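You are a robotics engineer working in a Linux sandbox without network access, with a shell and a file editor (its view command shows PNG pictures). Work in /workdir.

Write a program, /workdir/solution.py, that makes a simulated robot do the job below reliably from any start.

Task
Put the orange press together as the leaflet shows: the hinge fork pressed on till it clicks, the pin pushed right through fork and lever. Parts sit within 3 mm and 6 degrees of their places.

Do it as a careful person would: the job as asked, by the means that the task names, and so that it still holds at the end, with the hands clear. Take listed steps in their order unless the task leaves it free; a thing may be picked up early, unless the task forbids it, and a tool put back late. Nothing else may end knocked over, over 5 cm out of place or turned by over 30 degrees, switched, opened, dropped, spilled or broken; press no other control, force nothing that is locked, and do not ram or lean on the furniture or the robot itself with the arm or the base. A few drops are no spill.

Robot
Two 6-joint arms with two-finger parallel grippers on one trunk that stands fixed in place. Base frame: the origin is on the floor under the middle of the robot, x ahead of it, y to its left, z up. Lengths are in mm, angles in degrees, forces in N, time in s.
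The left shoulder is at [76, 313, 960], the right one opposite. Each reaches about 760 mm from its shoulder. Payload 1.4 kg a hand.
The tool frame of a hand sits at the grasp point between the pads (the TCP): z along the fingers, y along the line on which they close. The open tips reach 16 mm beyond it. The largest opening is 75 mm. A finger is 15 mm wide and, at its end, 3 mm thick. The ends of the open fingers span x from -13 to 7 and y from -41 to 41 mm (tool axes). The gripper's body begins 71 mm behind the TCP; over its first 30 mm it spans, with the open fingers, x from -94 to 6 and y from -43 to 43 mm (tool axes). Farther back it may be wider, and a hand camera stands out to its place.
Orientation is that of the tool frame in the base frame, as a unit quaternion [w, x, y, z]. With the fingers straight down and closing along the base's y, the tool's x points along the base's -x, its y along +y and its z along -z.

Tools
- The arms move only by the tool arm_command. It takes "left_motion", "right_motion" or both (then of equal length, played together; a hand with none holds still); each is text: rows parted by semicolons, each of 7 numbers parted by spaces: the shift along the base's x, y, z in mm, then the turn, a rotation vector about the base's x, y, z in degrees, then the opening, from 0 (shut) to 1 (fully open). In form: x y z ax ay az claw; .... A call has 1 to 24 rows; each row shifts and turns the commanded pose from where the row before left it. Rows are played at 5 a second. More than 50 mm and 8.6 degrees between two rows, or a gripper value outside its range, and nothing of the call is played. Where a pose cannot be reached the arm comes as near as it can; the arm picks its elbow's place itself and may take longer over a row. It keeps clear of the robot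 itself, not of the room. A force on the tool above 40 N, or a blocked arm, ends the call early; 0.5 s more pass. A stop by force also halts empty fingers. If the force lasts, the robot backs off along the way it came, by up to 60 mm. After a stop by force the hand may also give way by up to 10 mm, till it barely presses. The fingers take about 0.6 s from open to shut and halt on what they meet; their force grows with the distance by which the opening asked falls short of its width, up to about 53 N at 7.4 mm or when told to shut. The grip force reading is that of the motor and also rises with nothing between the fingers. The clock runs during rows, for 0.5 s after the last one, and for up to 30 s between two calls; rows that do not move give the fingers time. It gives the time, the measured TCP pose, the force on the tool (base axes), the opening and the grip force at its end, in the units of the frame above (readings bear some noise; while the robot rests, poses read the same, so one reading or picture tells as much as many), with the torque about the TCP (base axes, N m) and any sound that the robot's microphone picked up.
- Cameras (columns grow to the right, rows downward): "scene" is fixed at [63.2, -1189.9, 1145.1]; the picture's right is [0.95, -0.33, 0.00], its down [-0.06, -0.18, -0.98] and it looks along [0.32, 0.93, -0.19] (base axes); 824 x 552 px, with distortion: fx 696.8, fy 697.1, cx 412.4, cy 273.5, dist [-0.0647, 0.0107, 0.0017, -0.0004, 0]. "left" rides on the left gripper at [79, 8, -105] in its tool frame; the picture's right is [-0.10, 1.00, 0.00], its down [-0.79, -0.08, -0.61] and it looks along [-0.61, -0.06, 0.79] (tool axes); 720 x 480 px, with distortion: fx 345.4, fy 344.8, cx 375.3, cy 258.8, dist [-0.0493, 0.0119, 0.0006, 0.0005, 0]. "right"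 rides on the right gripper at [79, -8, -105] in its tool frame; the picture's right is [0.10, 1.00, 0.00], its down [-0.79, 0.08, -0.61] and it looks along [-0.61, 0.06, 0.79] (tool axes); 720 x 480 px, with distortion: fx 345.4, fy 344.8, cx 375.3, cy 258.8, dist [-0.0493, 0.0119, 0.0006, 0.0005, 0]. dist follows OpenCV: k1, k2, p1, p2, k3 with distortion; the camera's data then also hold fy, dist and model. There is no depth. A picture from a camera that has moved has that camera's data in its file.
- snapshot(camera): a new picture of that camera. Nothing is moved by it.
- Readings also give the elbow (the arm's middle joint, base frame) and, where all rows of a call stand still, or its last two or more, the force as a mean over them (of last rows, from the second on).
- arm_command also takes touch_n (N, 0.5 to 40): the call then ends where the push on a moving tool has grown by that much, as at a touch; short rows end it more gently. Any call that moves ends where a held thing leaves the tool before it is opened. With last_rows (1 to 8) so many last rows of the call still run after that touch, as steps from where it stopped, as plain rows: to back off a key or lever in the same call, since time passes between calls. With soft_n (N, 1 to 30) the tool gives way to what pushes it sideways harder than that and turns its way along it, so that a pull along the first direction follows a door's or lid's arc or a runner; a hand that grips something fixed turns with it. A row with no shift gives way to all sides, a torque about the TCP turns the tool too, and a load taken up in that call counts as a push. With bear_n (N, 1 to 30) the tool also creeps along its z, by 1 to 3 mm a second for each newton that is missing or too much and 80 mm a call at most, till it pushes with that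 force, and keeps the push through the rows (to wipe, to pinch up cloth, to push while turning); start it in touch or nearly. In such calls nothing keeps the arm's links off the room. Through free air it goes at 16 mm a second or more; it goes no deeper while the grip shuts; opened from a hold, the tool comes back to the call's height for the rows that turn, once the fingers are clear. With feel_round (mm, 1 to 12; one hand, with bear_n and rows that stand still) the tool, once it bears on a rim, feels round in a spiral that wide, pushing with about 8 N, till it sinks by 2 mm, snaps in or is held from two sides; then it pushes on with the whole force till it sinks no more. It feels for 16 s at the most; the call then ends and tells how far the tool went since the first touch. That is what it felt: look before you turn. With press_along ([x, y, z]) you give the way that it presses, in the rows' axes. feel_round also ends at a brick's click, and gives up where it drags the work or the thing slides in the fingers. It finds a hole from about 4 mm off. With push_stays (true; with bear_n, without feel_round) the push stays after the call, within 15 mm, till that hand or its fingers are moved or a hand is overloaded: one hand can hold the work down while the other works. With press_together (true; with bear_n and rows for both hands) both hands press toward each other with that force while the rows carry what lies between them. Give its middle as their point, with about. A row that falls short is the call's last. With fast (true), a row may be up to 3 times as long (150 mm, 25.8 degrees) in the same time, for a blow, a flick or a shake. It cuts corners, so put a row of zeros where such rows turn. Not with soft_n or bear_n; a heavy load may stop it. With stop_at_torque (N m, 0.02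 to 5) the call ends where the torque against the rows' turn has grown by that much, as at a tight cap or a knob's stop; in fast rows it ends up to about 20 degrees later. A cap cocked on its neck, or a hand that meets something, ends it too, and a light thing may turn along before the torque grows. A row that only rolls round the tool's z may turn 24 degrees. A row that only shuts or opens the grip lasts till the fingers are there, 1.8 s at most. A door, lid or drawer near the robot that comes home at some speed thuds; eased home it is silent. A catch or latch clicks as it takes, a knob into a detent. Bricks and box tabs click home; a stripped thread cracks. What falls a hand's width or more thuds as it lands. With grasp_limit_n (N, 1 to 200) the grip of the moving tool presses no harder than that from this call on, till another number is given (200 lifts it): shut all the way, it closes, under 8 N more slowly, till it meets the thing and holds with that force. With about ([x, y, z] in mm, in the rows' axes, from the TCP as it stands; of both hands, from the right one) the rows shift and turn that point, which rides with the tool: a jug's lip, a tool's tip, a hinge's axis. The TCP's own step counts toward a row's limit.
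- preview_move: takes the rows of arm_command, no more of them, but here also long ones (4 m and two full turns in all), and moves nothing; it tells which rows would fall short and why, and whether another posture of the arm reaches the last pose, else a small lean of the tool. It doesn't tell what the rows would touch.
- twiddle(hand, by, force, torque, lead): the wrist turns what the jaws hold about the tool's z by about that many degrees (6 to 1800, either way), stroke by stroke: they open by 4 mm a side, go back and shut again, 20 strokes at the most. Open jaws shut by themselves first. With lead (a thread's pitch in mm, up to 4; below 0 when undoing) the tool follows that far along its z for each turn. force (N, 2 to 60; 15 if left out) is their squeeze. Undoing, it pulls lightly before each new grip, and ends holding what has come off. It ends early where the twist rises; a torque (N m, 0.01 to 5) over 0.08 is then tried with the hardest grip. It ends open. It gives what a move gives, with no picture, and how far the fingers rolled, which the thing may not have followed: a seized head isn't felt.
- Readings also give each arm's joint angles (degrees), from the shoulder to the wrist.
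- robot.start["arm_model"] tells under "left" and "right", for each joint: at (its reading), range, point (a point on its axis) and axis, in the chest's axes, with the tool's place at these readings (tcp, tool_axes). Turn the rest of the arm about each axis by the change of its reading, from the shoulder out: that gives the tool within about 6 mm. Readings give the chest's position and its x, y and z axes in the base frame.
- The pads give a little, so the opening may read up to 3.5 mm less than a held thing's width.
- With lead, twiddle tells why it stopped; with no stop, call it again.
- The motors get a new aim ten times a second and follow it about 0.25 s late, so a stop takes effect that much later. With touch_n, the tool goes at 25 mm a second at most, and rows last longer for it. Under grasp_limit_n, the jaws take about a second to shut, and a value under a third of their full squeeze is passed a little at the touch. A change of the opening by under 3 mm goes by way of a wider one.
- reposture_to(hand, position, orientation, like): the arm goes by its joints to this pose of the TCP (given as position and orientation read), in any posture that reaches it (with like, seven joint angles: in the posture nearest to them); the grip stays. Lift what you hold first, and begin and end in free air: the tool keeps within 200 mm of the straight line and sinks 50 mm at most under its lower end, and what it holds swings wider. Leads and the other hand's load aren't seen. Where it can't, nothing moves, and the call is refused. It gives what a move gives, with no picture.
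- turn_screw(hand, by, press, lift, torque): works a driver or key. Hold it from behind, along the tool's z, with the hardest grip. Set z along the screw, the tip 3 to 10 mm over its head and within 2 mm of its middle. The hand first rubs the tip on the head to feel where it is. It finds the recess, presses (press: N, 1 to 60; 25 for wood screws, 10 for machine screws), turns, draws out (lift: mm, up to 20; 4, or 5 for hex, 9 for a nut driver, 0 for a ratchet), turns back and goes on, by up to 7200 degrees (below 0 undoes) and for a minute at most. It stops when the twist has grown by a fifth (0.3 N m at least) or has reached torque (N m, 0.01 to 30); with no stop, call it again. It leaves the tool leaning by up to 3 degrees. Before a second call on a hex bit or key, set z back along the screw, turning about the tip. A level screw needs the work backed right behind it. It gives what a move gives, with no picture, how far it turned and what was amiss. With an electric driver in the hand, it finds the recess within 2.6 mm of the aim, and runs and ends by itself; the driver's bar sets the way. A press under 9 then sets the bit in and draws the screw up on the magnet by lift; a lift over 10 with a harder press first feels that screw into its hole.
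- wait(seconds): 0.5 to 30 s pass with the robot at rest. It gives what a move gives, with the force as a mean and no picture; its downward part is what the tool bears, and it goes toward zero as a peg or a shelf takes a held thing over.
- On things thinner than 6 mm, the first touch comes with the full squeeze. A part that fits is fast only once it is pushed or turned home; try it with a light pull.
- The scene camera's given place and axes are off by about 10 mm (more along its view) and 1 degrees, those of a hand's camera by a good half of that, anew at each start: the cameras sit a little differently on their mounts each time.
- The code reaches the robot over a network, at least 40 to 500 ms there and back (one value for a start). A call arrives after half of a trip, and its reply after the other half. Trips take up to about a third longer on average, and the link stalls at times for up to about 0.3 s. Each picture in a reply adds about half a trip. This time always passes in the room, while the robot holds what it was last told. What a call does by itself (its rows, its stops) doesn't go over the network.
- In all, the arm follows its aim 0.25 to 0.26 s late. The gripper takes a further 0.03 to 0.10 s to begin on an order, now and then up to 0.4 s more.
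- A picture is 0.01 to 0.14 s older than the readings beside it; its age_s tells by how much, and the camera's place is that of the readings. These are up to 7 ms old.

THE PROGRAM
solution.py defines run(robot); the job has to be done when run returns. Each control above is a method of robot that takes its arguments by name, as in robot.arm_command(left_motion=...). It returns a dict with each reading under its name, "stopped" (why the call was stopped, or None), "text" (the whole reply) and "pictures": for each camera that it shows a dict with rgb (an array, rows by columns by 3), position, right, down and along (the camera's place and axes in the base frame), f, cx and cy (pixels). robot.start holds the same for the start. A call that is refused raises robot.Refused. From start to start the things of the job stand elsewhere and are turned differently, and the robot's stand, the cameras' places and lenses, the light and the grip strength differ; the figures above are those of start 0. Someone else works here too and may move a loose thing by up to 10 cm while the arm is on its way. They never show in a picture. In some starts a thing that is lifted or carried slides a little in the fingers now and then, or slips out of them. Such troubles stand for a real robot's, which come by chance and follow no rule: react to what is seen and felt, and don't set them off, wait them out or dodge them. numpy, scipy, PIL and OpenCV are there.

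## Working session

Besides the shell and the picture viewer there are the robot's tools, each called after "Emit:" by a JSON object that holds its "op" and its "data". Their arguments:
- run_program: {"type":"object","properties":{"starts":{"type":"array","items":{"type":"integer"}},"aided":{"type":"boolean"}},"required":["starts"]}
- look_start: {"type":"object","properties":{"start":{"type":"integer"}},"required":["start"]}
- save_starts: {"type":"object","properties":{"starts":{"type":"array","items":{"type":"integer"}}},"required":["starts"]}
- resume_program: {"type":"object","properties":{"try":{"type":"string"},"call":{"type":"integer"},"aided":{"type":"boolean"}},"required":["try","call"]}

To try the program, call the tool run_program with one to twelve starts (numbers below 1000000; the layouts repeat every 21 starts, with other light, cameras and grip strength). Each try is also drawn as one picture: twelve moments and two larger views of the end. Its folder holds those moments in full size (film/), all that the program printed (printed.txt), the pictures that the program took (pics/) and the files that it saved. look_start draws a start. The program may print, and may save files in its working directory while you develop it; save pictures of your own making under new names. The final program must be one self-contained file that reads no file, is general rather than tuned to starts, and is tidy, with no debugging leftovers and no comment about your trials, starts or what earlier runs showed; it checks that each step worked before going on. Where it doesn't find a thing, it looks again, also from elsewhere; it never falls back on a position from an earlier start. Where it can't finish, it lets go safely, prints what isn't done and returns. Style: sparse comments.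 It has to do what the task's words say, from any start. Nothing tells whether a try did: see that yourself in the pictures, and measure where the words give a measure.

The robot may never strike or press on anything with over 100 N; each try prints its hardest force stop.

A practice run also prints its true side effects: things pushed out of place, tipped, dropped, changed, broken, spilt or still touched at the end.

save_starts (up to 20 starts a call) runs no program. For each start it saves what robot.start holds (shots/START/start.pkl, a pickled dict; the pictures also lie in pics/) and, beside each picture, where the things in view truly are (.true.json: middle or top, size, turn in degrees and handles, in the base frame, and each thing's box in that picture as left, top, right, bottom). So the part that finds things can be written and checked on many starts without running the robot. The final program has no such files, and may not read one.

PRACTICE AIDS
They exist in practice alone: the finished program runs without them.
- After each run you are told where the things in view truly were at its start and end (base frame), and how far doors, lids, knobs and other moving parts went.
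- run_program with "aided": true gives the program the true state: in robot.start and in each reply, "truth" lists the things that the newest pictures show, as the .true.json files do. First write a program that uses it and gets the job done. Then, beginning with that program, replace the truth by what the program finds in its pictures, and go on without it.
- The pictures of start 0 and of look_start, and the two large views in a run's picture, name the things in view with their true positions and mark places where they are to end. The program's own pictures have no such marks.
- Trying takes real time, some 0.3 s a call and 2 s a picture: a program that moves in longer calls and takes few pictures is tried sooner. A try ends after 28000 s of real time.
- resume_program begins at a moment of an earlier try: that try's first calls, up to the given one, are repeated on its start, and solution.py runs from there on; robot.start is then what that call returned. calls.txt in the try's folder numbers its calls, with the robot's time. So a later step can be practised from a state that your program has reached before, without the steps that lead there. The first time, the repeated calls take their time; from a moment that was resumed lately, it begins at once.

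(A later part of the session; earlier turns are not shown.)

```bash
cd /workdir/dev; for r in 034_start75 035_start83; do echo == $r; grep -E "poised|skid|touch|rub|entered|UNSURE|leg |home|DROP|seat\?|swing|feel" ../runs/$r/log.txt | cut -c1-170 | head -120; done
```

```text
== 034_start75
[359 625s] skid [ 0.  -0.7  0. ] [-1.5 -1.   0. ]
[376 652s] poised 2.9 3.3 [1.  3.1 0. ] 0.8
[392 678s] poised 2.5 4.2 [1.8 2.4 0. ] 0.8
[408 703s] poised 3.6 4.4 [1.9 2.6 0. ] 0.4
[418 718s] poised 0.7 -0.4 [ 2.9 -1.8  0. ] 2.5
[419 720s] touch -1.0 [ 0.9 -3.5  0. ] [ 1.4 -0.6 -1.2]
[420 722s] rub 0 -2.6 [ 2.2 -2.4  0. ] [ 1.5  0.4 -0.5]
[421 725s] rub 0.8 -7.4 [ 4.6 -1.7  0. ] [-0.7  0.  -1.6]
[423 725s] entered 0.8 -1.8 [ 2.7 -1.1  0. ] 1.2 [-0.7  0.  -1.6]
[423 725s] skid [ 0.  -0.7  0. ] [-1.5  0.1  0. ]
[440 752s] poised 4.5 1.1 [ 2.6 -4.3  0. ] 3.0
[456 777s] poised 2.4 4.3 [2.1 2.1 0. ] 1.1
[472 802s] poised 3.3 6.7 [1.9 0.7 0. ] 0.7
[473 805s] touch -6.2 [2.5 0.8 0. ] [-0.4 -0.8 -2.6]
[474 807s] rub 0 -21.1 [8.5 2.6 0. ] [ 1.3 -0.8 -2.5]
[476 807s] entered 0 -20.3 [7.8 1.  0. ] 2.2 [ 1.3 -0.8 -2.5]
[480 811s] home 0 0.0 -0.3 [-0.3  0.8  0. ] 0.8 [ 0.3  1.7 -2.4] 
[480 811s] swing 1.7 (-0.2751653921709156, array([-0.3,  0.8,  0. ]), 0.7589010365972768)
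[483 814s] swing 0.8 (-0.6002045060788319, array([-0.5,  0.4,  0. ]), 0.9012141594072103)
[488 820s] seat? lever 0.1 [ 3.7 -0.1  0. ] 3.4
[488 820s] swing? 1.4
[492 829s] seat? lever -0.7 [ 3.5 -0.1  0. ] 2.7
[492 829s] swing? 1.4
[492 829s] leg lever left hops 1 cost 2.5 grasp [-143.9   -1.7   62.8] [0.  1.  0.3] [ 0.5  0.2 -0.9] 0.0 0.0 None
[509 865s] home 0 0.0 -0.2 [0.1 0.7 0. ] 0.6 [-4.1  0.4 -4.4] 
[509 865s] swing 0.9 (-0.18217010550310775, array([0.1, 0.7, 0. ]), 0.5975035478813849)
[514 872s] seat? lever 0.0 [-0.7  0.7  0. ] 2.8
[514 872s] swing? 1.0
[514 872s] seat? lever 0.0 [-0.7  0.7  0. ] 2.8
[514 872s] swing? 1.0
[518 879s] seat? sleeve 0.1 [-0.6  0.2  0. ] 0.3
[518 879s] seat? ring -0.7 [0.  0.1 0. ] 1.0
[518 879s] seat? funnel 0.2 [0.6 0.6 0. ] 0.3
[518 879s] seat? strainer 0.5 [-1.2 -0.9  0. ] 1.4
[518 879s] seat? fork -0.4 [ 1.2 -0.3  0. ] 1.5
[518 879s] seat? lever -0.0 [-0.3  0.8  0. ] 3.1
[518 879s] swing? 0.8
[518 879s] seat? pin 199.4 [ 22.    0.  159.4] 90.0
[518 879s] leg pin right hops 1 cost 2.9 grasp [  0.  -19.3   8.4] [-1.  0.  0.] [ 0.   0.6 -0.8] 0.0 3.0 None
[530 902s] feel 0.73 [ 0.2  0.1 -0.7 -0.3 -0.9 -0.1]
[533 908s] feel 0.69 [-0.2 -0.1  0.6 -0.2 -0.7  0. ]
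[533 908s] feel 0.75 [-2.7  0.3  4.7 -0.4 13.9 -0.4]
[533 908s] feel 0.80 [-2.3  0.2  4.  -0.7 14.4 -0.3]
[533 908s] feel 0.69 [-1.2 -0.2  2.2  0.2 11.2  0.3]
[533 908s] feel 0.68 [-0.4  0.   0.9 -0.1 -0.7 -0. ]
[533 908s] feel 0.81 [-3.9  0.5  6.6 -0.3 13.1 -0.1]
[537 915s] feel 0.81 [-0.5  0.1  0.6 -0.3  1.1 -0.2]
[539 915s] skid [0.  0.  0.8] [0.  0.  1.3]
[542 915s] feel 0.76 [-0.1  0.1  0.3  0.1 -0.4  0. ]
[544 915s] poised 21.2 9.0 [ 2.4  0.  17.1] 14.3
[547 915s] feel 0.74 [ 0.  -0.  -0.  -0.1 -0.2 -0. ]
[549 915s] poised 21.4 8.9 [ 2.7  0.  17.2] 14.2
[552 915s] feel 0.74 [ 0.1 -0.  -0.1  0.1  0.   0.1]
[554 915s] poised 21.6 9.0 [ 2.6  0.  17.4] 14.5
[557 915s] feel 0.76 [ 0.1 -0.  -0.  -0.2 -0.5  0. ]
[559 915s] poised 21.8 9.0 [ 2.7  0.  17.1] 14.0
[560 932s] touch -5.4 [ 2.2  0.  18.5] [-0.8 -0.4 -1.7]
[561 934s] rub 0 -6.2 [ 1.4  0.  18.1] [-3.  -0.7 -0.5]
[564 934s] feel 0.75 [-0.1 -0.   0.1 -0.1  0.3  0.2]
[566 934s] entered 0 -5.5 [ 2.6  0.  18.2] 14.0 [-3.  -0.7 -0.5]
[571 942s] feel 0.81 [ 0.1  0.1 -0.2  0.2  0.1 -0. ]
[573 942s] home 0 1.0 29.2 [-1.5  0.   7.5] 0.9 [-1.3  1.3 -0.2] 
[577 949s] feel 0.78 [-0.2 -0.   0.2 -0.   0.2  0.1]
[579 949s] home 1 1.5 29.2 [-0.2  0.   7.4] 1.0 [-2.4  1.1 -1. ] 
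[583 956s] feel 0.79 [-0.  -0.1 -0.1 -0.3  0.3  0. ]
[585 956s] home 2 2.0 30.1 [4.5 0.  3.3] 0.8 [-4.4  1.5 -1.7] 
[589 964s] feel 0.82 [-0.5  0.   0.8 -0.1 -0.2 -0.4]
[591 964s] home 3 2.5 29.7 [0.1 0.  4.8] 1.0 [-5.4  1.7 -0.8] 
[595 972s] feel 0.80 [-0.1  0.   0.  -0.   0.2  0.2]
[597 972s] home 4 3.0 29.6 [-0.9  0.   8.3] 0.9 [-4.3  2.4 -2.6] 
[601 979s] feel 0.77 [-0.3 -0.1  0.5 -0.1 -0.5 -0.2]
[603 979s] home 5 3 29.0 [0.1 0.  8.3] 0.6 [-7.3  2.1 -1.5] 
[607 987s] feel 0.75 [-0.2  0.1  0.2  0.2 -0.1  0.2]
[609 987s] home 6 3 28.8 [0.3 0.  9.6] 0.8 [-4.3  3.8 -2.8] 
[609 987s] UNSURE
[615 1007s] seat? lever 0.9 [0.  0.3 0. ] 2.1
[615 1007s] swing? 0.1
[615 1007s] leg lever left hops 1 cost 2.6 grasp [-143.9   -1.7   62.8] [0.  1.  0.3] [ 0.5  0.2 -0.9] 0.0 0.0 None
[632 1033s] home 0 0.0 0.5 [1.  0.8 0. ] 0.8 [-1.1  1.5 -4. ] 
[635 1036s] home 1 0.0 -0.7 [1.  0.6 0. ] 0.3 [-3.6  3.8 -2.6] 
[638 1042s] home 2 2.0 -1.2 [ 1.4 -0.7  0. ] 0.7 [-2.1  2.5 -3. ] 
[641 1047s] home 3 2.5 -0.8 [ 1.2 -0.5  0. ] 0.9 [-2.2  3.2 -2.4] 
[644 1052s] home 4 3.0 -1.2 [ 1.2 -0.6  0. ] 0.9 [-3.2  4.8 -2.2] 
[647 1058s] home 5 3 -1.0 [ 1.2 -0.7  0. ] 0.9 [-3.4  5.8 -1.8] 
[650 1063s] home 6 3 -1.4 [ 1.3 -0.7  0. ] 0.8 [-4.   5.7 -1.5] 
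[650 1063s] swing 2.2 (-1.4451798937888078, array([ 1.3, -0.7,  0. ]), 0.8009017068880792)
[654 1067s] swing -0.2 (-1.5460689038750814, array([ 1.4, -0.7,  0. ]), 1.1442634756409573)
[659 1073s] seat? lever -0.6 [ 1.3 -0.6  0. ] 1.6
[659 1073s] swing? 0.1
[659 1073s] seat? lever -0.6 [ 1.3 -0.6  0. ] 1.6
[659 1073s] swing? 0.1
[663 1080s] seat? sleeve 0.3 [-0.6  0.4  0. ] 0.6
[663 1080s] seat? ring -0.6 [-0.   0.3  0. ] 1.0
[663 1080s] seat? funnel 0.4 [0.8 1.1 0. ] 0.2
[663 1080s] seat? strainer -0.3 [-0.7 -1.   0. ] 1.6
[663 1080s] seat? fork -0.1 [-0.4  0.5  0. ] 0.8
[663 1080s] seat? lever -1.2 [ 1.1 -0.8  0. ] 1.6
[663 1080s] swing? 0.2
[665 1084s] seat? pin 197.2 [ 23.7   0.  160.3] 90.1
[665 1084s] leg pin right hops 1 cost 5.5 grasp [  0.  -19.3   8.4] [-1.  0.  0.] [ 0.   0.6 -0.8] 0.0 3.0 None
[677 1104s] feel 0.70 [ 0.4  0.1 -0.7 -0.4 -0.8  0.3]
[677 1104s] feel 0.67 [ 0.7  0.1 -1.  -0.4 -1.   0.2]
[677 1104s] feel 0.69 [ 0.7  0.1 -1.1 -0.4 -1.1  0.2]
[677 1104s] feel 0.68 [ 0.6  0.1 -1.  -0.4 -1.1  0.2]
[677 1104s] feel 0.82 [-1.4  0.1  1.6  0.1 11.6  0.3]
[677 1104s] feel 0.85 [-1.7  0.2  2.  -0.4 11.4 -0.2]
[680 1112s] feel 0.67 [ 0.2  0.1 -0.  -0.3  2.  -0.1]
[680 1112s] feel 0.76 [-2.4  0.3  4.2 -0.9  2.3 -0.2]
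[680 1112s] feel 0.77 [-2.5  0.4  4.3 -0.9  2.3 -0.1]
[680 1112s] feel 0.78 [-2.3  0.4  4.  -0.7  2.5 -0.2]
[680 1112s] feel 0.70 [  2.7  -0.1  -2.5   0.4 -12.1  -0.2]
[680 1112s] feel 0.67 [  3.5  -0.1  -3.1   0.6 -15.8   0.4]
[684 1116s] feel 0.76 [-0.1  0.   0.2  0.  -0.2  0.4]
[686 1116s] skid [0.1 0.  1. ] [0.1 0.  1.3]
[695 1131s] feel 0.76 [ 0.   0.1 -0.2  0.1  0.6  0.2]
[697 1131s] poised 0.4 3.9 [-0.9  0.  -1.2] 0.6
[705 1143s] feel 0.79 [ 0.1  0.1 -0.   0.2 -0.3  0. ]
[707 1143s] poised 0.4 3.9 [-0.8  0.  -1.8] 0.6
[717 1158s] feel 0.83 [ 0.   0.  -0.   0.2  0.1 -0.1]
[719 1158s] poised 0.6 2.6 [ 0.6  0.  -1.4] 0.1
== 035_start83
[341 666s] skid [ 0.  -0.2  0. ] [-1.5 -0.4  0. ]
[351 684s] poised 0.7 8.5 [ 0.8 -1.8  0. ] 0.3
[356 692s] poised 0.6 5.3 [ 0.1 -0.4  0. ] 0.6
[362 701s] poised 0.4 5.9 [ 0.7 -1.4  0. ] 0.5
[370 714s] poised 0.3 6.4 [ 0.2 -1.3  0. ] 0.3
[371 718s] touch -0.6 [ 0.4 -0.8  0. ] [ 2.2  0.  -1.7]
[372 720s] rub 0 -1.9 [ 0.4 -0.4  0. ] [-0.9  0.2 -0.8]
[373 724s] rub 0.8 -31.0 [10.8  1.6  0. ] [-5.8  0.5 -4.3]
[375 724s] entered 0.8 -29.6 [9.6 0.9 0. ] 4.0 [-5.8  0.5 -4.3]
[378 727s] home 0 0.0 2.0 [-1.2  1.1  0. ] 1.3 [ 0.4  0.2 -0.7] 
[381 731s] home 1 0.0 1.9 [-1.2  1.1  0. ] 1.2 [ 0.3  2.2 -2.6] 
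[384 737s] home 2 2.0 1.7 [-1.  -0.2  0. ] 1.1 [-1.4  3.7 -2.3] 
[387 744s] home 3 2.5 1.8 [-1.1 -0.3  0. ] 1.2 [-6.6  5.7 -3.1] 
[390 750s] home 4 3.0 1.5 [-0.8 -0.2  0. ] 1.7 [-3.9  5.2 -1. ] 
[393 756s] home 5 3 1.6 [-0.8 -0.3  0. ] 1.6 [-2.3  6.  -1. ] 
[396 762s] home 6 3 1.3 [-0.7 -0.4  0. ] 1.3 [-0.2  5.8 -0.8] 
[396 762s] swing 1.4 (1.279454751460264, array([-0.7, -0.4,  0. ]), 1.2563183397197115)
[399 766s] swing 0.8 (1.2592978930350114, array([-0.7, -0.5,  0. ]), 1.0124989103116888)
[404 773s] seat? lever 1.0 [ 1.8 -0.2  0. ] 1.7
[404 773s] swing? 0.7
[404 773s] seat? lever 1.0 [ 1.8 -0.2  0. ] 1.7
[404 773s] swing? 0.7
[408 782s] seat? sleeve 0.1 [ 0.3 -0.5  0. ] 0.6
[408 782s] seat? ring -0.6 [0.3 0.6 0. ] 1.2
[408 782s] seat? funnel 0.3 [-0.6 -0.4  0. ] 0.5
[408 782s] seat? strainer 0.7 [-1.8 -1.2  0. ] 0.8
[408 782s] seat? fork -1.3 [0.9 0.  0. ] 0.5
[408 782s] seat? lever 1.7 [-0.   0.3  0. ] 2.3
[408 782s] swing? 0.7
[408 782s] seat? pin 200.3 [ 39.4   0.  157.1] 154.1
[408 782s] leg pin left hops 2 cost 7.9 grasp [  0.  -11.3   9. ] [1. 0. 0.] [ 0.  -0.3 -0.9] 0.0 0.0 None
[421 811s] feel 0.90 [ 0.2  0.1 -0.5  0.2  0.  -0.2]
[424 821s] feel 0.89 [ 0.2 -0.  -0.   0.1  0.7  0.2]
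[430 831s] seat? pin 171.3 [101.3   0.  156.7] 61.5
[430 831s] leg pin right hops 1 cost 2.3 grasp [  0.  -19.3   8.4] [-1.  0.  0.] [ 0.   0.6 -0.8] 0.0 3.0 None
[443 857s] feel 0.70 [-0.1 -0.  -0.  -0.2 -0.1 -0.1]
[443 857s] feel 0.73 [ 0.7 -0.1 -1.8 -0.1  0.4 -0.4]
[443 857s] feel 0.73 [ 0.7 -0.1 -1.7 -0.1  0.5 -0.3]
[443 857s] feel 0.74 [ 0.6 -0.1 -1.7 -0.1  0.4 -0.4]
[443 857s] feel 0.77 [ 0.6 -0.2 -1.7 -0.4  0.4 -0.2]
[443 857s] feel 0.74 [ 0.6 -0.1 -1.7 -0.   0.4 -0.3]
[445 862s] feel 0.67 [-0.5 -0.   1.   0.  -0.5 -0.1]
[445 862s] feel 0.64 [ 0.5  0.  -0.6 -0.3 -4.  -0.8]
[445 862s] feel 0.62 [ 0.8 -0.  -1.1  0.6 -4.7  0.1]
[445 862s] feel 0.62 [ 0.7  0.  -1.  -0.  -4.7 -0.5]
[445 862s] feel 0.62 [ 0.3  0.  -0.4 -0.1 -3.5 -0.6]
[445 862s] feel 0.69 [-0.6 -0.   1.2  0.2 -0.5  0.1]
[448 869s] skid [0.1 0.  0.9] [0.2 0.  1.3]
[460 890s] poised 0.5 4.0 [ 0.7  0.  -1.4] 0.5
[464 896s] poised 0.5 3.4 [ 0.3  0.  -1.6] 0.9
[465 899s] touch -1.0 [-1.2  0.  -0.2] [-3.1 -1.4 -0.6]
[466 901s] rub 0 -1.4 [-1.6  0.   0.1] [-1.9  0.9 -0.2]
[467 905s] rub 0.8 -1.7 [-1.9  0.   0.4] [-3.7  0.3 -0.7]
[468 909s] rub 1.5 -1.7 [-3.3  0.   1.6] [-3.4  0.8 -1.7]
[469 913s] rub 2.2 -1.7 [-11.3   0.    5.3] [-1.8  1.6 -1.2]
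[471 913s] entered 2.2 -0.3 [-11.4   0.    7. ] 2.5 [-1.8  1.6 -1.2]
[471 913s] skid [0.1 0.  0.9] [1.2 0.  1.2]
[478 924s] poised 0.6 3.1 [-1.5  0.  -2. ] 0.3
[489 942s] poised 0.5 3.1 [-0.1  0.  -1.5] 0.7
[498 957s] poised 0.2 4.3 [-1.4  0.  -1. ] 0.3
[499 961s] touch -0.6 [-3.2  0.   2.2] [-3.1 -1.  -1.4]
[500 962s] rub 0 -1.4 [-3.2  0.   3.4] [-2.8  0.8 -0.8]
[501 966s] rub 0.8 -1.4 [-3.5  0.   2.2] [-2.8  1.9  1.2]
[502 970s] rub 1.5 -1.4 [-4.8  0.   3.1] [-2.4  1.6 -0.6]
[504 970s] entered 1.5 0.1 [-4.4  0.   4.5] 2.1 [-2.4  1.6 -0.6]
[504 970s] skid [0.1 0.  0.9] [-0.9  0.   1.4]
[513 985s] poised 0.5 2.9 [-0.5  0.  -2.1] 0.3
[520 996s] poised 0.7 3.5 [ 0.4  0.  -1.5] 0.3
[521 999s] touch -5.4 [-0.4  0.  -0.2] [-1.2 -0.8 -0.2]
[522 1001s] rub 0 -11.8 [-0.7  0.  -1.3] [-0.2  0.7 -1. ]
[524 1001s] entered 0 -11.1 [-0.4  0.  -1.2] 1.0 [-0.2  0.7 -1. ]
[530 1009s] home 0 0.0 -0.8 [-0.6  0.  -1.3] 1.4 [-2.4  0.2  0.3] 
[535 1017s] seat? pin 0.4 [-1.2  0.  -2. ] 3.9
[535 1017s] seat? pin 0.4 [-1.2  0.  -2. ] 3.9
[539 1026s] seat? sleeve -0.4 [-0.1 -1.   0. ] 0.9
[539 1026s] seat? ring -0.2 [ 0. -0.  0.] 1.4
[539 1026s] seat? funnel 0.2 [-0.3 -0.3  0. ] 0.4
[539 1026s] seat? strainer 0.3 [-2.  -0.7  0. ] 1.1
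[539 1026s] seat? fork -1.7 [0.1 0.1 0. ] 0.4
[539 1026s] seat? lever 0.8 [ 0.3 -0.1  0. ] 1.2
[539 1026s] swing? 0.8
[539 1026s] seat? pin 0.3 [-1.4  0.  -1.9] 3.3
```

```bash
cd /workdir/dev; r=034_start75; grep -E "poised|skid|touch|rub|entered|UNSURE|leg |home|DROP|seat\? pin|stopped|put" ../runs/$r/log.txt | cut -c1-170 | sed -n '/^\[719/,$p'
```

```text
[719 1158s] poised 0.6 2.6 [ 0.6  0.  -1.4] 0.1
[720 1162s] touch -3.7 [-1.1  0.   0.7] [-0.5 -1.3 -1.1]
[721 1164s] rub 0 -8.6 [-1.8  0.  -2.7] [-1.8 -0.5 -0.6]
[723 1164s] entered 0 -7.7 [-1.4  0.  -3. ] 1.3 [-1.8 -0.5 -0.6]
[727 1170s] home 0 1.0 28.6 [-2.7  0.   5.1] 0.9 [-2.1 -0.2 -2.6] 
[730 1176s] home 1 1.5 28.4 [-3.   0.   3.3] 1.3 [-3.5 -0.5 -0.2] 
[733 1181s] home 2 2.0 28.3 [-1.9  0.   4. ] 1.1 [-2.1  1.8 -1.7] 
[736 1187s] home 3 2.5 28.3 [-2.7  0.   3.3] 1.3 [-4.4  1.3 -1.7] 
[739 1193s] home 4 3.0 28.6 [-2.3  0.   7.4] 1.0 [-4.5  2.6 -1.7] 
[742 1198s] home 5 3 28.3 [0.2 0.  3.3] 1.1 [-5.7  3.  -1.1] 
[748 1204s] home 6 3 28.0 [0.1 0.  5.1] 1.5 [-7.8  1.4 -1.2] 
[748 1204s] UNSURE
[749 1210s] put back
[755 1225s] leg lever left hops 1 cost 2.6 grasp [-143.9   -1.7   62.8] [0.  1.  0.3] [ 0.5  0.2 -0.9] 0.0 0.0 None
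[771 1252s] home 0 0.0 0.1 [-0.1  0.7  0. ] 0.9 [-1.7  1.7 -2.2] 
[784 1274s] seat? pin 195.1 [ 25.    0.  159.3] 88.8
[784 1274s] leg pin right hops 2 cost 7.2 grasp [  0.  -11.    8.2] [-1.  0.  0.] [ 0.  -0.2 -1. ] 0.0 0.0 None
[811 1317s] seat? pin 182.4 [ -6.4   0.  158.6] 0.2
[811 1317s] leg pin left hops 1 cost 2.1 grasp [  0.  -19.3   8.4] [-1.  0.  0.] [ 0.   0.6 -0.8] 0.0 0.8 None
[839 1355s] skid [-0.1  0.   0.8] [-0.2  0.   1.3]
[847 1365s] poised 0.3 3.0 [-0.1  0.  -1.9] 0.2
[848 1370s] touch -3.0 [-0.3  0.  -0.5] [-2.3  1.8 -0.1]
[849 1371s] rub 0 -3.7 [ 0.   0.  -1.4] [-3.1  0.3  0.5]
[850 1375s] rub 0.8 -3.6 [-2.  0.  2.] [-2.7  1.1 -0.7]
[851 1379s] rub 1.5 -3.4 [-1.7  0.   4.8] [-1.8  0.8 -0.9]
[856 1379s] entered 1.5 -2.7 [-2.8  0.   6.3] 2.7 [-1.8  0.8 -0.9]
[856 1379s] skid [-0.2  0.   1. ] [0.8 0.  1.5]
[867 1392s] poised 0.3 0.9 [-0.3  0.  -2.8] 0.7
[877 1404s] poised 0.5 5.1 [-0.4  0.  -1. ] 0.3
[878 1409s] touch -3.2 [-0.4  0.   0.2] [-0.8  0.  -0.2]
[879 1410s] rub 0 -3.6 [ 0.2  0.  -0.1] [-3.   0.4 -0.2]
[880 1414s] rub 0.8 -3.8 [-1.   0.   2.3] [-3.5  0.9  0.1]
[881 1418s] rub 1.5 -3.6 [-2.6  0.   7.8] [-1.6  0.4 -1.4]
[886 1418s] entered 1.5 -3.4 [-2.3  0.   9. ] 1.8 [-1.6  0.4 -1.4]
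[886 1418s] skid [-0.2  0.   1. ] [-1.3  0.   1. ]
[895 1428s] poised 0.6 2.1 [ 0.9  0.  -0.3] 1.4
[903 1437s] poised 0.5 1.2 [ 3.   0.  -2.5] 1.7
[916 1454s] poised 0.8 5.6 [ 1.6  0.  -1.9] 0.9
[924 1462s] poised 0.4 3.9 [ 1.4  0.  -0.1] 1.5
[925 1467s] touch -2.1 [1.  0.  2.5] [-1.   1.  -0.3]
[926 1469s] rub 0 -3.8 [1.8 0.  1.4] [-2.1 -0.1 -0.3]
[927 1472s] rub 0.8 -3.6 [0.8 0.  3.5] [-3.2  0.  -1.7]
[928 1476s] rub 1.5 -3.5 [-2.  0.  6.] [-2.4  0.8 -1.5]
[933 1476s] entered 1.5 -3.0 [-0.7  0.   5.6] 0.9 [-2.4  0.8 -1.5]
[934 1483s] skid [-0.2  0.   1. ] [-0.3  0.   1.3]
[947 1497s] poised 0.4 1.9 [ 0.5  0.  -1.5] 0.6
[948 1502s] touch -1.7 [ 1.   0.  -1.1] [-2.2  0.9 -0.9]
[949 1503s] rub 0 -2.1 [ 1.4  0.  -1.3] [-4.4  0.4 -0.3]
[950 1507s] rub 0.8 -2.0 [ 0.1  0.  -0.2] [-3.6  0.  -0.3]
[951 1511s] rub 1.5 -2.1 [-1.5  0.   4. ] [-5.6  2.6 -0.4]
[952 1515s] rub 2.2 -1.6 [-2.6  0.   4.8] [-2.5  0.  -2.3]
[957 1515s] entered 2.2 -1.9 [-3.3  0.   4.9] 3.2 [-2.5  0.  -2.3]
[957 1515s] skid [-0.2  0.   1. ] [-2.4  0.   0.8]
[970 1532s] poised 0.5 2.8 [ 1.6  0.  -2.3] 0.6
[980 1543s] poised 0.6 4.2 [ 2.5  0.  -7.5] 7.3
[985 1543s] poised 8.2 4.3 [ 2.9  0.  -7.7] 7.6
[990 1543s] poised 8.4 2.3 [3.4 0.  1.6] 1.9
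[991 1556s] touch -2.3 [4.  0.  2.5] [-1.3  1.3 -1. ]
[992 1557s] rub 0 -2.9 [4.4 0.  2.3] [-3.5  0.7  0.7]
[993 1561s] rub 0.8 -3.0 [3.  0.  6.4] [-4.1  2.1 -1.2]
[998 1561s] entered 0.8 -2.2 [3.4 0.  6.7] 2.7 [-4.1  2.1 -1.2]
[998 1561s] skid [-0.2  0.   1. ] [1.9 0.  1.7]
[1014 1583s] poised 0.3 1.4 [-0.5  0.  -1.9] 0.1
[1020 1588s] poised 0.4 6.5 [-1.9  0.  -2. ] 0.3
[1021 1593s] touch -1.5 [-2.6  0.  -0.3] [-2.6  0.7  0.2]
[1022 1595s] rub 0 -2.0 [-2.   0.  -1.3] [-3.7 -0.1 -0.8]
[1023 1598s] rub 0.8 -1.6 [-3.5  0.   1.5] [-1.9  0.1 -0.6]
[1024 1602s] rub 1.5 -1.7 [-4.7  0.   4.9] [-3.3  0.9 -1.1]
[1029 1602s] entered 1.5 -2.3 [-5.7  0.   6.1] 2.1 [-3.3  0.9 -1.1]
[1030 1609s] skid [-0.2  0.   1. ] [-0.3  0.   1.3]
[1037 1613s] poised 0.3 1.2 [ 1.2  0.  -2.5] 0.1
[1045 1621s] poised 0.5 4.4 [ 0.8  0.  -1. ] 1.0
[1046 1626s] touch -2.9 [-0.   0.   1.3] [-0.5  0.8 -1.3]
[1047 1628s] rub 0 -3.6 [0.7 0.  1.2] [-3.3 -0.5 -0.6]
[1048 1631s] rub 0.8 -3.4 [-0.2  0.   3.8] [-2.7 -0.7 -0.8]
[1049 1635s] rub 1.5 -3.9 [-0.8  0.   7.1] [ 1.  -1.6 -1.6]
[1054 1635s] entered 1.5 -4.8 [-1.8  0.   9.5] 3.8 [ 1.  -1.6 -1.6]
[1061 1643s] home 0 1.0 31.0 [-0.6  0.  10.7] 4.2 [-2.   1.9 -1.5] 
[1067 1651s] home 1 1.5 30.5 [-1.6  0.   9.8] 3.6 [-2.4  0.1 -1.7] 
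[1073 1659s] home 2 2.0 14.6 [ -3.    0.  -11.9] 1.8 [-2.6  2.1  0.3] 
[1081 1670s] home 3 2.5 -0.2 [-13.1   0.   -9.2] 3.2 [-4.7  0.8 -1.1] 
[1092 1693s] seat? pin 247.1 [ -0.6   0.  156.1] 168.9
[1092 1693s] leg pin right hops 2 cost 9.1 grasp [  0.  -14.5   7.5] [1. 0. 0.] [ 0.  0. -1.] 0.0 0.0 None
[1119 1743s] seat? pin 208.5 [-38.6   0.  156.8] 61.6
[1119 1743s] leg pin left hops 1 cost 4.8 grasp [  0.  -19.3   8.4] [-1.  0.  0.] [ 0.   0.6 -0.8] 0.0 0.8 None
[1141 1781s] skid [-0.1  0.   0.8] [-0.2  0.   1.2]
[1157 1802s] poised 0.3 3.4 [-0.2  0.  -5.1] 4.2
[1159 1802s] poised 4.8 3.4 [-0.1  0.  -5.1] 4.4
[1161 1802s] poised 4.8 3.4 [-0.1  0.  -5.1] 4.5
[1163 1802s] poised 4.8 3.3 [-0.2  0.  -5.1] 4.6
[1164 1810s] touch -1.1 [-0.2  0.  -1.7] [-2.9  2.4 -1.1]
[1165 1812s] rub 0 -1.5 [ 0.7  0.  -2.4] [-3.   0.8 -1.2]
[1166 1815s] rub 0.8 -8.0 [ 0.3  0.  -1.5] [ 2.5 -3.4 -2.6]
[1168 1815s] entered 0.8 -7.6 [-0.1  0.  -0.5] 4.8 [ 2.5 -3.4 -2.6]
[1175 1823s] home 0 0.0 0.2 [-0.5  0.   0.3] 0.9 [-3.   0.5 -0.2] 
[1180 1830s] seat? pin 0.9 [-0.5  0.   0.3] 0.4
[1180 1830s] seat? pin 0.9 [-0.5  0.   0.3] 0.4
[1184 1837s] seat? pin 0.2 [-0.1  0.  -0.3] 1.2
```

```bash
cd /workdir/dev; sed -n 220,380p src/i_parts.py; cat src/f_plan.py
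```

```text
            if room > 4 and own.clearance(Q[k, 4:7], 0).min() < 0:
                room = min(room, space.clearance(Q[k], 0).min() + 1)
                best = max(best, ((room > 4) * (room + 10 - (tips[k, 2] - low) / 8), poses[k, [0, 3, -2]]), key=lambda b: b[0])
        return best[1]

    def rake(self, name):
        """Slides a part that cannot be gripped where it lies toward the open table, if there is a way to."""
        body = self.parts[name]
        ways = ((arm, d, self.rake_poses(arm, body, d)) for d in self.strokes(body)[:24] for arm in self.arms)
        for arm, d, (above, start, end) in islice((way for way in ways if way[2] is not None), 3):
            log('rake', name, arm.side, d, start[:3, 3], start[:3, 2])  # dev
            self.park(self.other(arm))
            before, opening, arm.opening = body.T, arm.opening, 0.
            if self.move(arm, arm.joints(above)[0]):
                if self.respot(name, arm.look()) and apart(before, body.T)[0] < 15:
                    seen = body.T[:3, 3] - before[:3, 3]
                    if arm.settle(shifted(start, seen), 2, 2):
                        arm.steer(shifted(arm.aimed, end[:3, 3] - start[:3, 3]), 6, touch_n=20)
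                        body.T = shifted(body.T, d)
                    arm.steer(backed(arm.tool, .8, 70))
                arm.opening = opening
                return
            arm.opening = opening

    def take(self, name, leg):
        """Grips a part. False if it was not where the plan had it, or was missed."""
        arm, grasp, body = leg.arm, leg.grasp, self.parts[name]
        above = backed(leg.origin @ grasp.entry, leg.way_in, 55)
        arm.opening = grasp.open
        if not self.move(arm, arm.joints(above)[0]):
            self.failures.append((arm, name, grasp.entry))
            return False
        free = True
        for looks in range(4):
            found = self.respot(name, arm.look())
            wanted = body.T @ grasp.entry
            if not found or apart(leg.origin @ grasp.entry, wanted)[0] > 18 or apart(leg.origin, body.T)[1] > 10:
                self.failures += [(arm, name, grasp.entry)] * (looks > 0 or not found)
                arm.steer(above)
                return False
            miss = gap(np.eye(4), inv(wanted) @ arm.tool)
            log('take miss', miss * DEG)  # dev
            if looks == 3 or not free or norm(miss / [2.5, 1.5, 2, .05, .08, .05]) < 1.2:
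                break
            if norm(miss[:3]) > 25:
                arm.steer(backed(wanted, leg.way_in, 30), rest=0)
            free = arm.settle(wanted)
        hold = inv(arm.tool) @ body.T
        arm.grip(0, 4)
        log('gripped', arm.width, arm.reply[arm.side + '_grip_force'])  # dev
        if abs(arm.width + 1 - grasp.width) > 4.5 or arm.width < .5:
            arm.grip(grasp.open, 3)
            arm.steer(above)
            self.failures.append((arm, name, grasp.entry))
            self.lose(name)
            return False
        slip = gap(np.eye(4), hold @ grasp.entry) * [1, 0, 1, 0, 1, 0]
        arm.load, arm.hold, arm.pinch = body, nudge(np.eye(4), slip) @ inv(grasp.T), arm.width
        arm.weight = self.kit[name].weight
        return True

    def feel(self, arm):
        """Finds how a part sits in the hand, where it may have slid and turned between the pads. False if unclear."""
        view, body, others, best = arm.look(), arm.load, self.built(), (.4, None)
        if len(Outline(view, body, others).P) < 15:
            return True
        sight = unit((apply(arm.hold, body.shape.middle) - arm.mount[:3, 3]) * [1, 0, 1])
        for turns, reach, slop, doubt in (([0], 3, 1, 0), (np.arange(-60, 61, 5), 27, 4, .04)):
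            slips = np.array([a * sight + b * cross(sight, Y) for a in np.arange(-reach, reach + 1, 3)
                              for b in np.arange(-reach, reach + .1, .75)]) @ arm.tool[:3, :3].T
            trials = []
            for turn in turns:
                body.T = arm.tool @ pose(rot(Y, turn), 6 * Z) @ shift(-6 * Z) @ arm.hold
                outline = Outline(view, body, others, step=5, most=90)
                rating = outline.rate(view.project(apply(body.T, outline.P) + slips[:, None])) / max(len(outline.P), 30)
                rating *= 1 - norm(slips, axis=1) / 200 - abs(turn) / 600
                trials.append((rating.max(), shifted(body.T, slips[rating.argmax()])))
            for _, body.T in sorted(trials, key=lambda t: -t[0])[:5]:
                outlines, _ = fit([(view, body)], [self.in_hand(view, slop)], others, (9, 6, 4, 3, 2, 2))
                best = max(best, (support(outlines) - doubt, body.T), key=lambda t: t[0])
                log('feel %.2f' % support(outlines), gap(np.eye(4), inv(arm.tool) @ body.T @ inv(arm.hold)) * DEG); shot('feel', outlines)  # dev
            if best[0] > .72:
                break
        if best[1] is not None:
            if apart(arm.hold, inv(arm.tool) @ best[1])[0] > 4: log('SLID %.2f' % best[0], gap(arm.hold, inv(arm.tool) @ best[1]) * DEG)  # dev
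            arm.hold = inv(arm.tool) @ best[1]
        body.T = arm.tool @ arm.hold
        if best[0] < .6:
            arm.play([])
        return best[1] is not None

    def in_hand(self, view, slop=1.):
        arm, mm, degrees = view.arm, np.array([2.5 * slop, .7, 2.5 * slop]), np.array([2, 5 * slop, 2])
        return Tie(arm.load, mm, degrees, view, np.eye(4), inv(arm.hold), inv(arm.mount))

    def carry(self, arm, T):
        """Takes the held part to the pose T. False if there is no way or its hold is unclear."""
        return any(self.move(arm, arm.joints(T @ inv(arm.hold))[0]) for _ in range(2)) and self.feel(arm)

    def let_go(self, arm, width, way):
        """Eases the arm, opens the fingers and draws them away."""
        arm.weight = 0
        arm.steer(arm.tool)
        arm.load = None
        arm.grip(width, 3)
        arm.steer(backed(arm.tool, way, 55), 8)

    def hand_over(self, name, leg):
        """Holds a part out until the other hand has it."""
        giver, body = leg.arm, self.parts[name]
        rest, body.rest = body.rest, None
        if not (self.carry(giver, leg.target) and self.take(name, leg.onward)):
            self.parts[name], body.T, body.rest = body, giver.tool @ giver.hold, rest
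            return False
        self.let_go(giver, leg.grasp.open, leg.way_out)
        self.park(giver)
        self.feel(leg.onward.arm)
        return True

    def put_back(self, name, leg):
        arm, T = leg.arm, leg.origin @ leg.grasp.entry
        self.failures.append((arm, name, leg.grasp.entry))
        log('put back')  # dev
        if self.parts[name].rest is not None and self.move(arm, arm.joints(backed(T, leg.way_in, 55))[0]):
            arm.steer(T, 5, touch_n=8)
            self.let_go(arm, leg.grasp.open, leg.way_in)
        else:
            self.put_away(name, arm)
        self.lose(name)

    def put_away(self, name, arm):
        """Lowers a held part, turned as it is, onto the nearest bare wood that the arm can get to."""
        body = self.parts[name]
        points = apply(body.T, body.shape.cloud(12))
        middle, low = points.mean(0), min(points[:, 2].min(), arm.tool[2, 3] - 18)
        places = GRID[::6, ::6][self.margin[::6, ::6] > 50]
        room = np.minimum(cKDTree(self.obstacles(body)[:, :2]).query(places)[0] - body.shape.radius, 50)
        for p in places[np.argsort(norm(places - middle[:2], axis=1) - 8 * room)]:
            T = shifted(arm.tool, np.r_[p - middle[:2], TABLE - low])
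            q = arm.joints(np.array([shifted(T, 45 * Z), T]))
            if arm.slack(q).min() > 0 and self.space(arm).clearance(q[:1], 75)[0] > 15 and self.move(arm, q[0]):
                arm.steer(T, 5, touch_n=8)
                break
        self.let_go(arm, arm.width + 24, 0)

    def set_down(self, name, leg):
        arm, body = leg.arm, self.parts[name]
        if not self.carry(arm, backed(leg.target @ inv(arm.hold), leg.way_out, 40) @ arm.hold):
            return False
        wanted = leg.target @ inv(arm.hold)
        arm.settle(shifted(wanted, 5 * Z), 1.5, 2)
        arm.steer(shifted(wanted, -4 * Z), 2.5)
        log('set down', gap(wanted, arm.tool) * DEG)  # dev
        self.let_go(arm, leg.grasp.open, leg.way_out)
        body.T, body.rest = leg.target, shifted(leg.target, -np.r_[leg.target[:2, 3], TABLE])
        self.respot(name, arm.look())
        return True


# ---------------------------------------------------------------- planning

TABLE = 740.
WAYS = (0., .8, 3.)


class Space:
    """How far an arm and its load keep from obstacle points, the table and the robot's stand."""

    def __init__(self, arm, points, load=np.zeros((0, 3)), floor=TABLE):
        self.arm, self.tree, self.load, self.floor = arm, cKDTree(points), load, floor

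    def clearance(self, q, width):
        """For each row of joint angles, up to 40 mm."""
        centres, radii = self.arm.spheres(q, width, self.load)
        x, y, z = np.moveaxis(centres, -1, 0)
        stand = np.hypot(np.maximum(x - 162, 0), np.maximum(z - 855, 0))
        shoulder = np.hypot(np.maximum(np.hypot(x - 60, np.abs(y) - 300) - 65, 0), np.maximum(z - 1010, 0))
        room = np.minimum.reduce([stand, shoulder, z - self.floor + 1])
        for pick, bound in ((radii == 0, 43), (radii > 0, 95)):
            nearest = self.tree.query(centres[:, pick], eps=.1, distance_upper_bound=bound)[0]
            room[:, pick] = np.minimum(room[:, pick], nearest - 2.5)
        return np.minimum((room - radii).min(1), 40)

    def escape(self, q, width, margin):
        """Joint angles along a short straight way from a tight place into free air."""
        T, here = self.arm.tools(q[None])[0], self.clearance(q[None], width)[0]
        best, inward = (here, q[None]), unit((self.arm.point[0] - T[:3, 3]) * [1, 1, 0])
        for way in (Z, Z - T[:3, 2], -T[:3, 2], Z + inward, Z + T[:3, 0], inward, T[:3, 0]) if here < margin else ():
            Q = self.arm.joints(np.array([shifted(T, unit(way) * d) for d in np.arange(0, 130, 9.)]))
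            Q = Q[np.minimum.accumulate(self.arm.slack(Q)) > min(1, self.arm.slack(q) - 1)]
            if len(Q):
                room = self.clearance(Q, width)
                room = np.minimum(room, margin) * (np.minimum.accumulate(room) > min(here - 1.5, 5)) - .05 * np.arange(len(Q))
                best = max(best, (room.max(), Q[:room.argmax() + 1]), key=lambda b: b[0])
        return best[1]

    def path(self, start, end, width, margin=24):
        """Joint angles along a clear way between two postures, or None."""
        def trace(*corners):
            return np.vstack([np.linspace(a, b, int(np.abs(b - a).max() / .04) + 2)[1:] for a, b in zip(corners, corners[1:])])

        def clear(Q):
            return all(self.clearance(Q[k::6], width).min() >= need for k in (2, 5, 0, 3, 1, 4) if k < len(Q))

        if self.arm.slack(end) < -4:
            return None
        need = min(*self.clearance(np.array([start, end]), width), margin) - 2
        if np.abs(end - start).max() < .25 and clear(trace(start, end)):
            return trace(start, end)
        out, back = self.escape(start, width, margin), self.escape(end, width, margin)[::-1]
        start, end = out[-1], back[0]
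        need = max(min(*self.clearance(np.array([start, end]), width), margin) - 4, 4)
        rng, n = np.random.default_rng(0), 300
        detour = rng.uniform(0, 1, (n, 1)) * rng.normal([0, -.45, .15, .15, 0, 0], [.15, .3, .35, .35, .15, .1], (n, 6))
        detour[0] = 0
        vias = start + np.sort(rng.choice([0, .1, .3, .5, .7, .9, 1], (n, 2)))[..., None] * (end - start) + detour[:, None]
        vias = vias[self.arm.slack(vias).min(1) > min(2, *self.arm.slack(np.array([start, end]))) - .1]
        corners = np.concatenate([np.tile(start, (len(vias), 1, 1)), vias, np.tile(end, (len(vias), 1, 1))], 1)
        for k in np.argsort(norm(np.diff(corners, axis=1) * [1.5, 1.5, 1.5, 1, 1, .5], axis=2).sum(1)):
            if self.clearance(vias[k], width).min() > need and clear(trace(*corners[k])):
                return np.vstack([out, out[-1:], trace(*corners[k]), back[:1], back])


def backed(T, way, distance):
    """Tool poses drawn back: upward, and the more against the fingers the greater way is."""
    T = np.array(T)
    T[..., :3, 3] += distance * unit(Z - way * T[..., :3, 2])
    return T


def strain(arm, *poses):
    """A cost for each tool pose that grows toward the arm's limits; its followers in poses count too."""
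    slack = np.min([arm.slack(arm.joints(T)) for T in poses], 0)
    return np.where(slack > 3, np.maximum(20 - slack, 0) / 8, np.inf)


def viewpoints(arm, target, near, far, n=700, seed=0):
    """Postures that put the target in the half of the picture above the fingers; with their camera poses."""
    rng = np.random.default_rng(seed)
    to = np.asarray(target) - arm.point[0]
    heading = np.degrees(np.arctan2(to[1], to[0]))
    angles = np.c_[heading + rng.uniform(-100, 100, n), -rng.uniform(-25, 60, n), rng.uniform(-70, 70, n)]
    R = Rotation.from_euler('ZYZ', angles, degrees=True).as_matrix() @ aim(0)
    ray = R @ arm.mount[:3, :3] @ unit(np.c_[rng.uniform(-.35, .35, n), rng.uniform(-.34, -.26, n), np.ones(n)])[..., None]
    T = np.tile(np.eye(4), (n, 1, 1))
    T[:, :3, :3], T[:, :3, 3] = R, target - rng.uniform(near, far, (n, 1)) * ray[..., 0] - R @ arm.mount[:3, 3]
    q = arm.joints(T)
    good = arm.slack(q) > 6
    return q[good], T[good] @ arm.mount


class Leg:
    """One carry: which arm takes which grasp, and where to. Where it ends in the air, the leg onward takes over."""

    def __init__(self, arm, grasp, origin, way_in, target, way_out, final, onward):
        self.arm, self.grasp, self.final, self.onward = arm, grasp, final, onward
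        self.origin, self.way_in, self.target, self.way_out = origin, way_in, target, way_out


def blindness(arm, part, grasp, T, others=(), back=0):
    """A cost for how little the hand's camera sees of a part that lies at T when the hand is at, or over, its grasp."""
    view = arm.imagine(shifted(T @ grasp.entry, back * Z) @ arm.mount, grasp.open)
    depth = apply(inv(view.T) @ T, Outline(view, Body(part.shape, T), others, step=6, most=100).P)[:, 2]
    return 12 if len(depth) < 12 or depth.min() < 55 else max(45 - len(depth), 0) / 8


class Planner:
    """Finds the cheapest way of a part from its pose now to a goal, with stops on the table or from hand to hand.
    C holds the cost of each arm's grasps (columns) at the stations (rows): the start, the goals, then the stops."""

    def __init__(self, arms, part, now, goals, axis, obstacles, others, handicap):
        self.arms, self.part, self.axis, self.others = arms, part, axis, others
        self.holds = [(arm, grasp) for arm in arms for grasp in part.grasps]
        self.hold_cost = np.concatenate([np.array([g.cost for g in part.grasps]) + handicap(arm) for arm in arms])
        self.spaces = {arm: Space(arm, obstacles) for arm in arms}
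        self.stations, self.first_stop, self.takers, self.ways = [now] + goals, 1 + len(goals), {}, {}
        self.C = np.vstack([self.costs([now], [g.entry for g in part.grasps]), self.costs(goals, at_goal=True)])

    def costs(self, poses, frames=None, at_goal=False, flattest=-.25):
        grasps = self.part.grasps
        T = np.array(poses)[:, None] @ np.array(frames or [g.T for g in grasps])
        tips = np.array([[(x, y * (g.open / 2 + 3), 16, 1) for x in (-5.5, 7.1) for y in (-1, 1)] for g in grasps])
        ground = np.array([[min(apply(P, self.part.shape.V)[:, 2].min(), TABLE)] for P in poses])
        good = (T[..., 2, 2] < flattest) & (dot(T[:, :, None, 2], tips).min(2) > ground - 1.5)
        good &= [g.firm or not at_goal for g in grasps]
        T, rows = T[good], np.full((len(self.arms), *good.shape), np.inf, np.float32)
        more = [shifted(T, -self.axis * (self.part.travel + 10))] if at_goal else []
        for row, arm in zip(rows, self.arms) if len(T) else ():
            row[good] = strain(arm, T, backed(T, .8, 50), *more) + 2 * (1 + T[:, 2, 2]) + np.maximum(T[:, 2, 2] + .6, 0) * 6
        return np.hstack(rows)

    def add_stops(self, poses, flattest=-.25):
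        for k in range(0, len(poses), 60):
            some = np.array(poses[k:k + 60])
            distance = norm(some[:, :3, 3] - self.stations[0][:3, 3], axis=1).astype(np.float32)
            self.C = np.vstack([self.C, self.costs(some, flattest=flattest) + distance[:, None] / 400])
        self.stations += poses

    def add_handovers(self, n=1200):
        """Adds stops in the air between the arms, each with the hold by which the part is taken over there."""
        rng, first, poses = np.random.default_rng(0), len(self.C), []
        firm = [k for k, (_, grasp) in enumerate(self.holds) if grasp.firm and grasp.cost < 1 and grasp.T[2, 2] < -.6]
        for column in rng.choice(firm, n):
            arm, grasp = self.holds[column]
            yaw, tilt, roll, x, y, z = rng.uniform([10, 20, -110, 300, -150, 880], [100, 90, 110, 450, 150, 980])
            T = pose(aim(-arm.sign * yaw, tilt, roll), (x, y, z))
            if strain(arm, T) < .5:
                self.takers[first + len(poses)] = column
                poses.append(T @ inv(grasp.T))
        self.add_stops(poses, .2)
        palms = np.array([apply(grasp.T, [(0, 0, 0), (-44, 0, -110)]) for _, grasp in self.holds])
        sides = np.array([arm.sign for arm, _ in self.holds])
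        for station, column in self.takers.items():
            barred = (norm(palms - palms[column], axis=2) < [35, 140]).any(1) | (sides == sides[column])
            barred[column] = False
            self.C[station, barred] = np.inf

    def check(self, station, column):
        """The best way to come or go at a station, and what its tightness costs."""
        (arm, grasp), part, P = self.holds[column], self.part, self.stations[station]
        T, at_goal = P @ (grasp.T if station else grasp.entry), 0 < station < self.first_stop
        space, own, room, options = self.spaces[arm], Space(arm, apply(P, part.shape.cloud(3))), 40, []
        if station >= self.first_stop and space.tree.query(apply(P, part.shape.cloud(12)))[0].min() < 25:
            self.C[station] = np.inf
            return 0, np.inf
        steps = (5, 14, 25, 40, 55)
        if at_goal:
            q = arm.joints(np.array([shifted(T, -self.axis * d) for d in np.linspace(3, part.travel + 10, 6)]))
            room = space.clearance(q, grasp.width).min()
        elif self.takers.get(station, column) != column:
            taker, hold = self.holds[self.takers[station]]
            coming = taker.joints(np.array([backed(P @ hold.T, WAYS[-1], d) for d in steps[::2]]))
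            going = arm.joints(np.array([backed(T, WAYS[-1], d) for d in steps[::2]]))
            room = Space(arm, np.vstack([taker.skin(q, hold.open) for q in coming])).clearance(going, grasp.open).min() - 3
        for way in WAYS[-1:] if station in self.takers else WAYS:
            q = arm.joints(np.array([backed(T, way, d) for d in steps]))
            if arm.slack(q).min() > 2:
                width = grasp.width + 10 if station else grasp.open
                least = min(room, space.clearance(q, width).min(), own.clearance(q, grasp.open).min() + 2)
                options.append((max(8 - least, 0) / 3 + way / 10 if least > 1.5 else np.inf, way))
        cost, way = min(options, default=(np.inf, 0))
        if cost < np.inf and not at_goal:
            cost += sum(blindness(arm, part, grasp, P, self.others, back) * k for back, k in ((0, 1), (55, .4)))
        return way, cost

    def cheapest(self):
        """The cells of C where the carries of the cheapest route begin and end, and its cost."""
        C, first, hold_cost = self.C, self.first_stop, self.hold_cost.astype(np.float32)
        onward, tables = C[1:first].min(0) + hold_cost, [(C[1:first].argmin(0) + 1, None)]
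        totals, (air, taken) = [C[0] + onward], np.array([*self.takers.items()], int).reshape(-1, 2).T
        for _ in range(2 if len(C) > first else 0):
            leave = C[first:] + onward
            leave[air - first] = np.inf
            leave[air - first, taken] = C[air, taken] + onward[taken]
            through = C[first:] + leave.min(1)[:, None]
            onward = through.min(0) + hold_cost + 5
            tables.append((through.argmin(0) + first, leave.argmin(1)))
            totals.append(C[0] + onward)
        hops, column = np.unravel_index(np.argmin(totals), np.shape(totals))
        route, station = [], 0
        for target, next_column in tables[hops::-1]:
            route += [(station, column), (target[column], column)]
            station = target[column]
            column = column if next_column is None else next_column[station - first]
        return route, np.min(totals)

    def leg(self, route):
        (origin, column), (target, _) = route[:2]
        return Leg(*self.holds[column], self.stations[origin], self.ways[route[0]], self.stations[target], self.ways[route[1]],
                   target < self.first_stop, self.leg(route[2:]) if target in self.takers else None)

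    def first_leg(self, spots):
        """spots yields lists of poses on the table, which are drawn on while there is no good way without them."""
        bearable = 7
        for _ in range(1500):
            route, cost = self.cheapest()
            more = next(spots, None) if cost > bearable and self.C[0].min() < np.inf else None
            fresh = [cell for cell in route if cell not in self.ways]
            if more is not None:
                self.add_stops(more)
                bearable = 40
            elif cost > bearable == 40 and self.C[0].min() < np.inf and not self.takers:
                self.add_handovers()
            elif cost == np.inf:
                return None
            elif not fresh:
                Leg.cost, Leg.hops = cost, len(route) // 2  # dev
                return self.leg(route)
            else:
                for cell in fresh:
                    self.ways[cell], extra = self.check(*cell)
                    self.C[cell] += extra
                for cell in self.ways:
                    self.C[cell] -= .02
```

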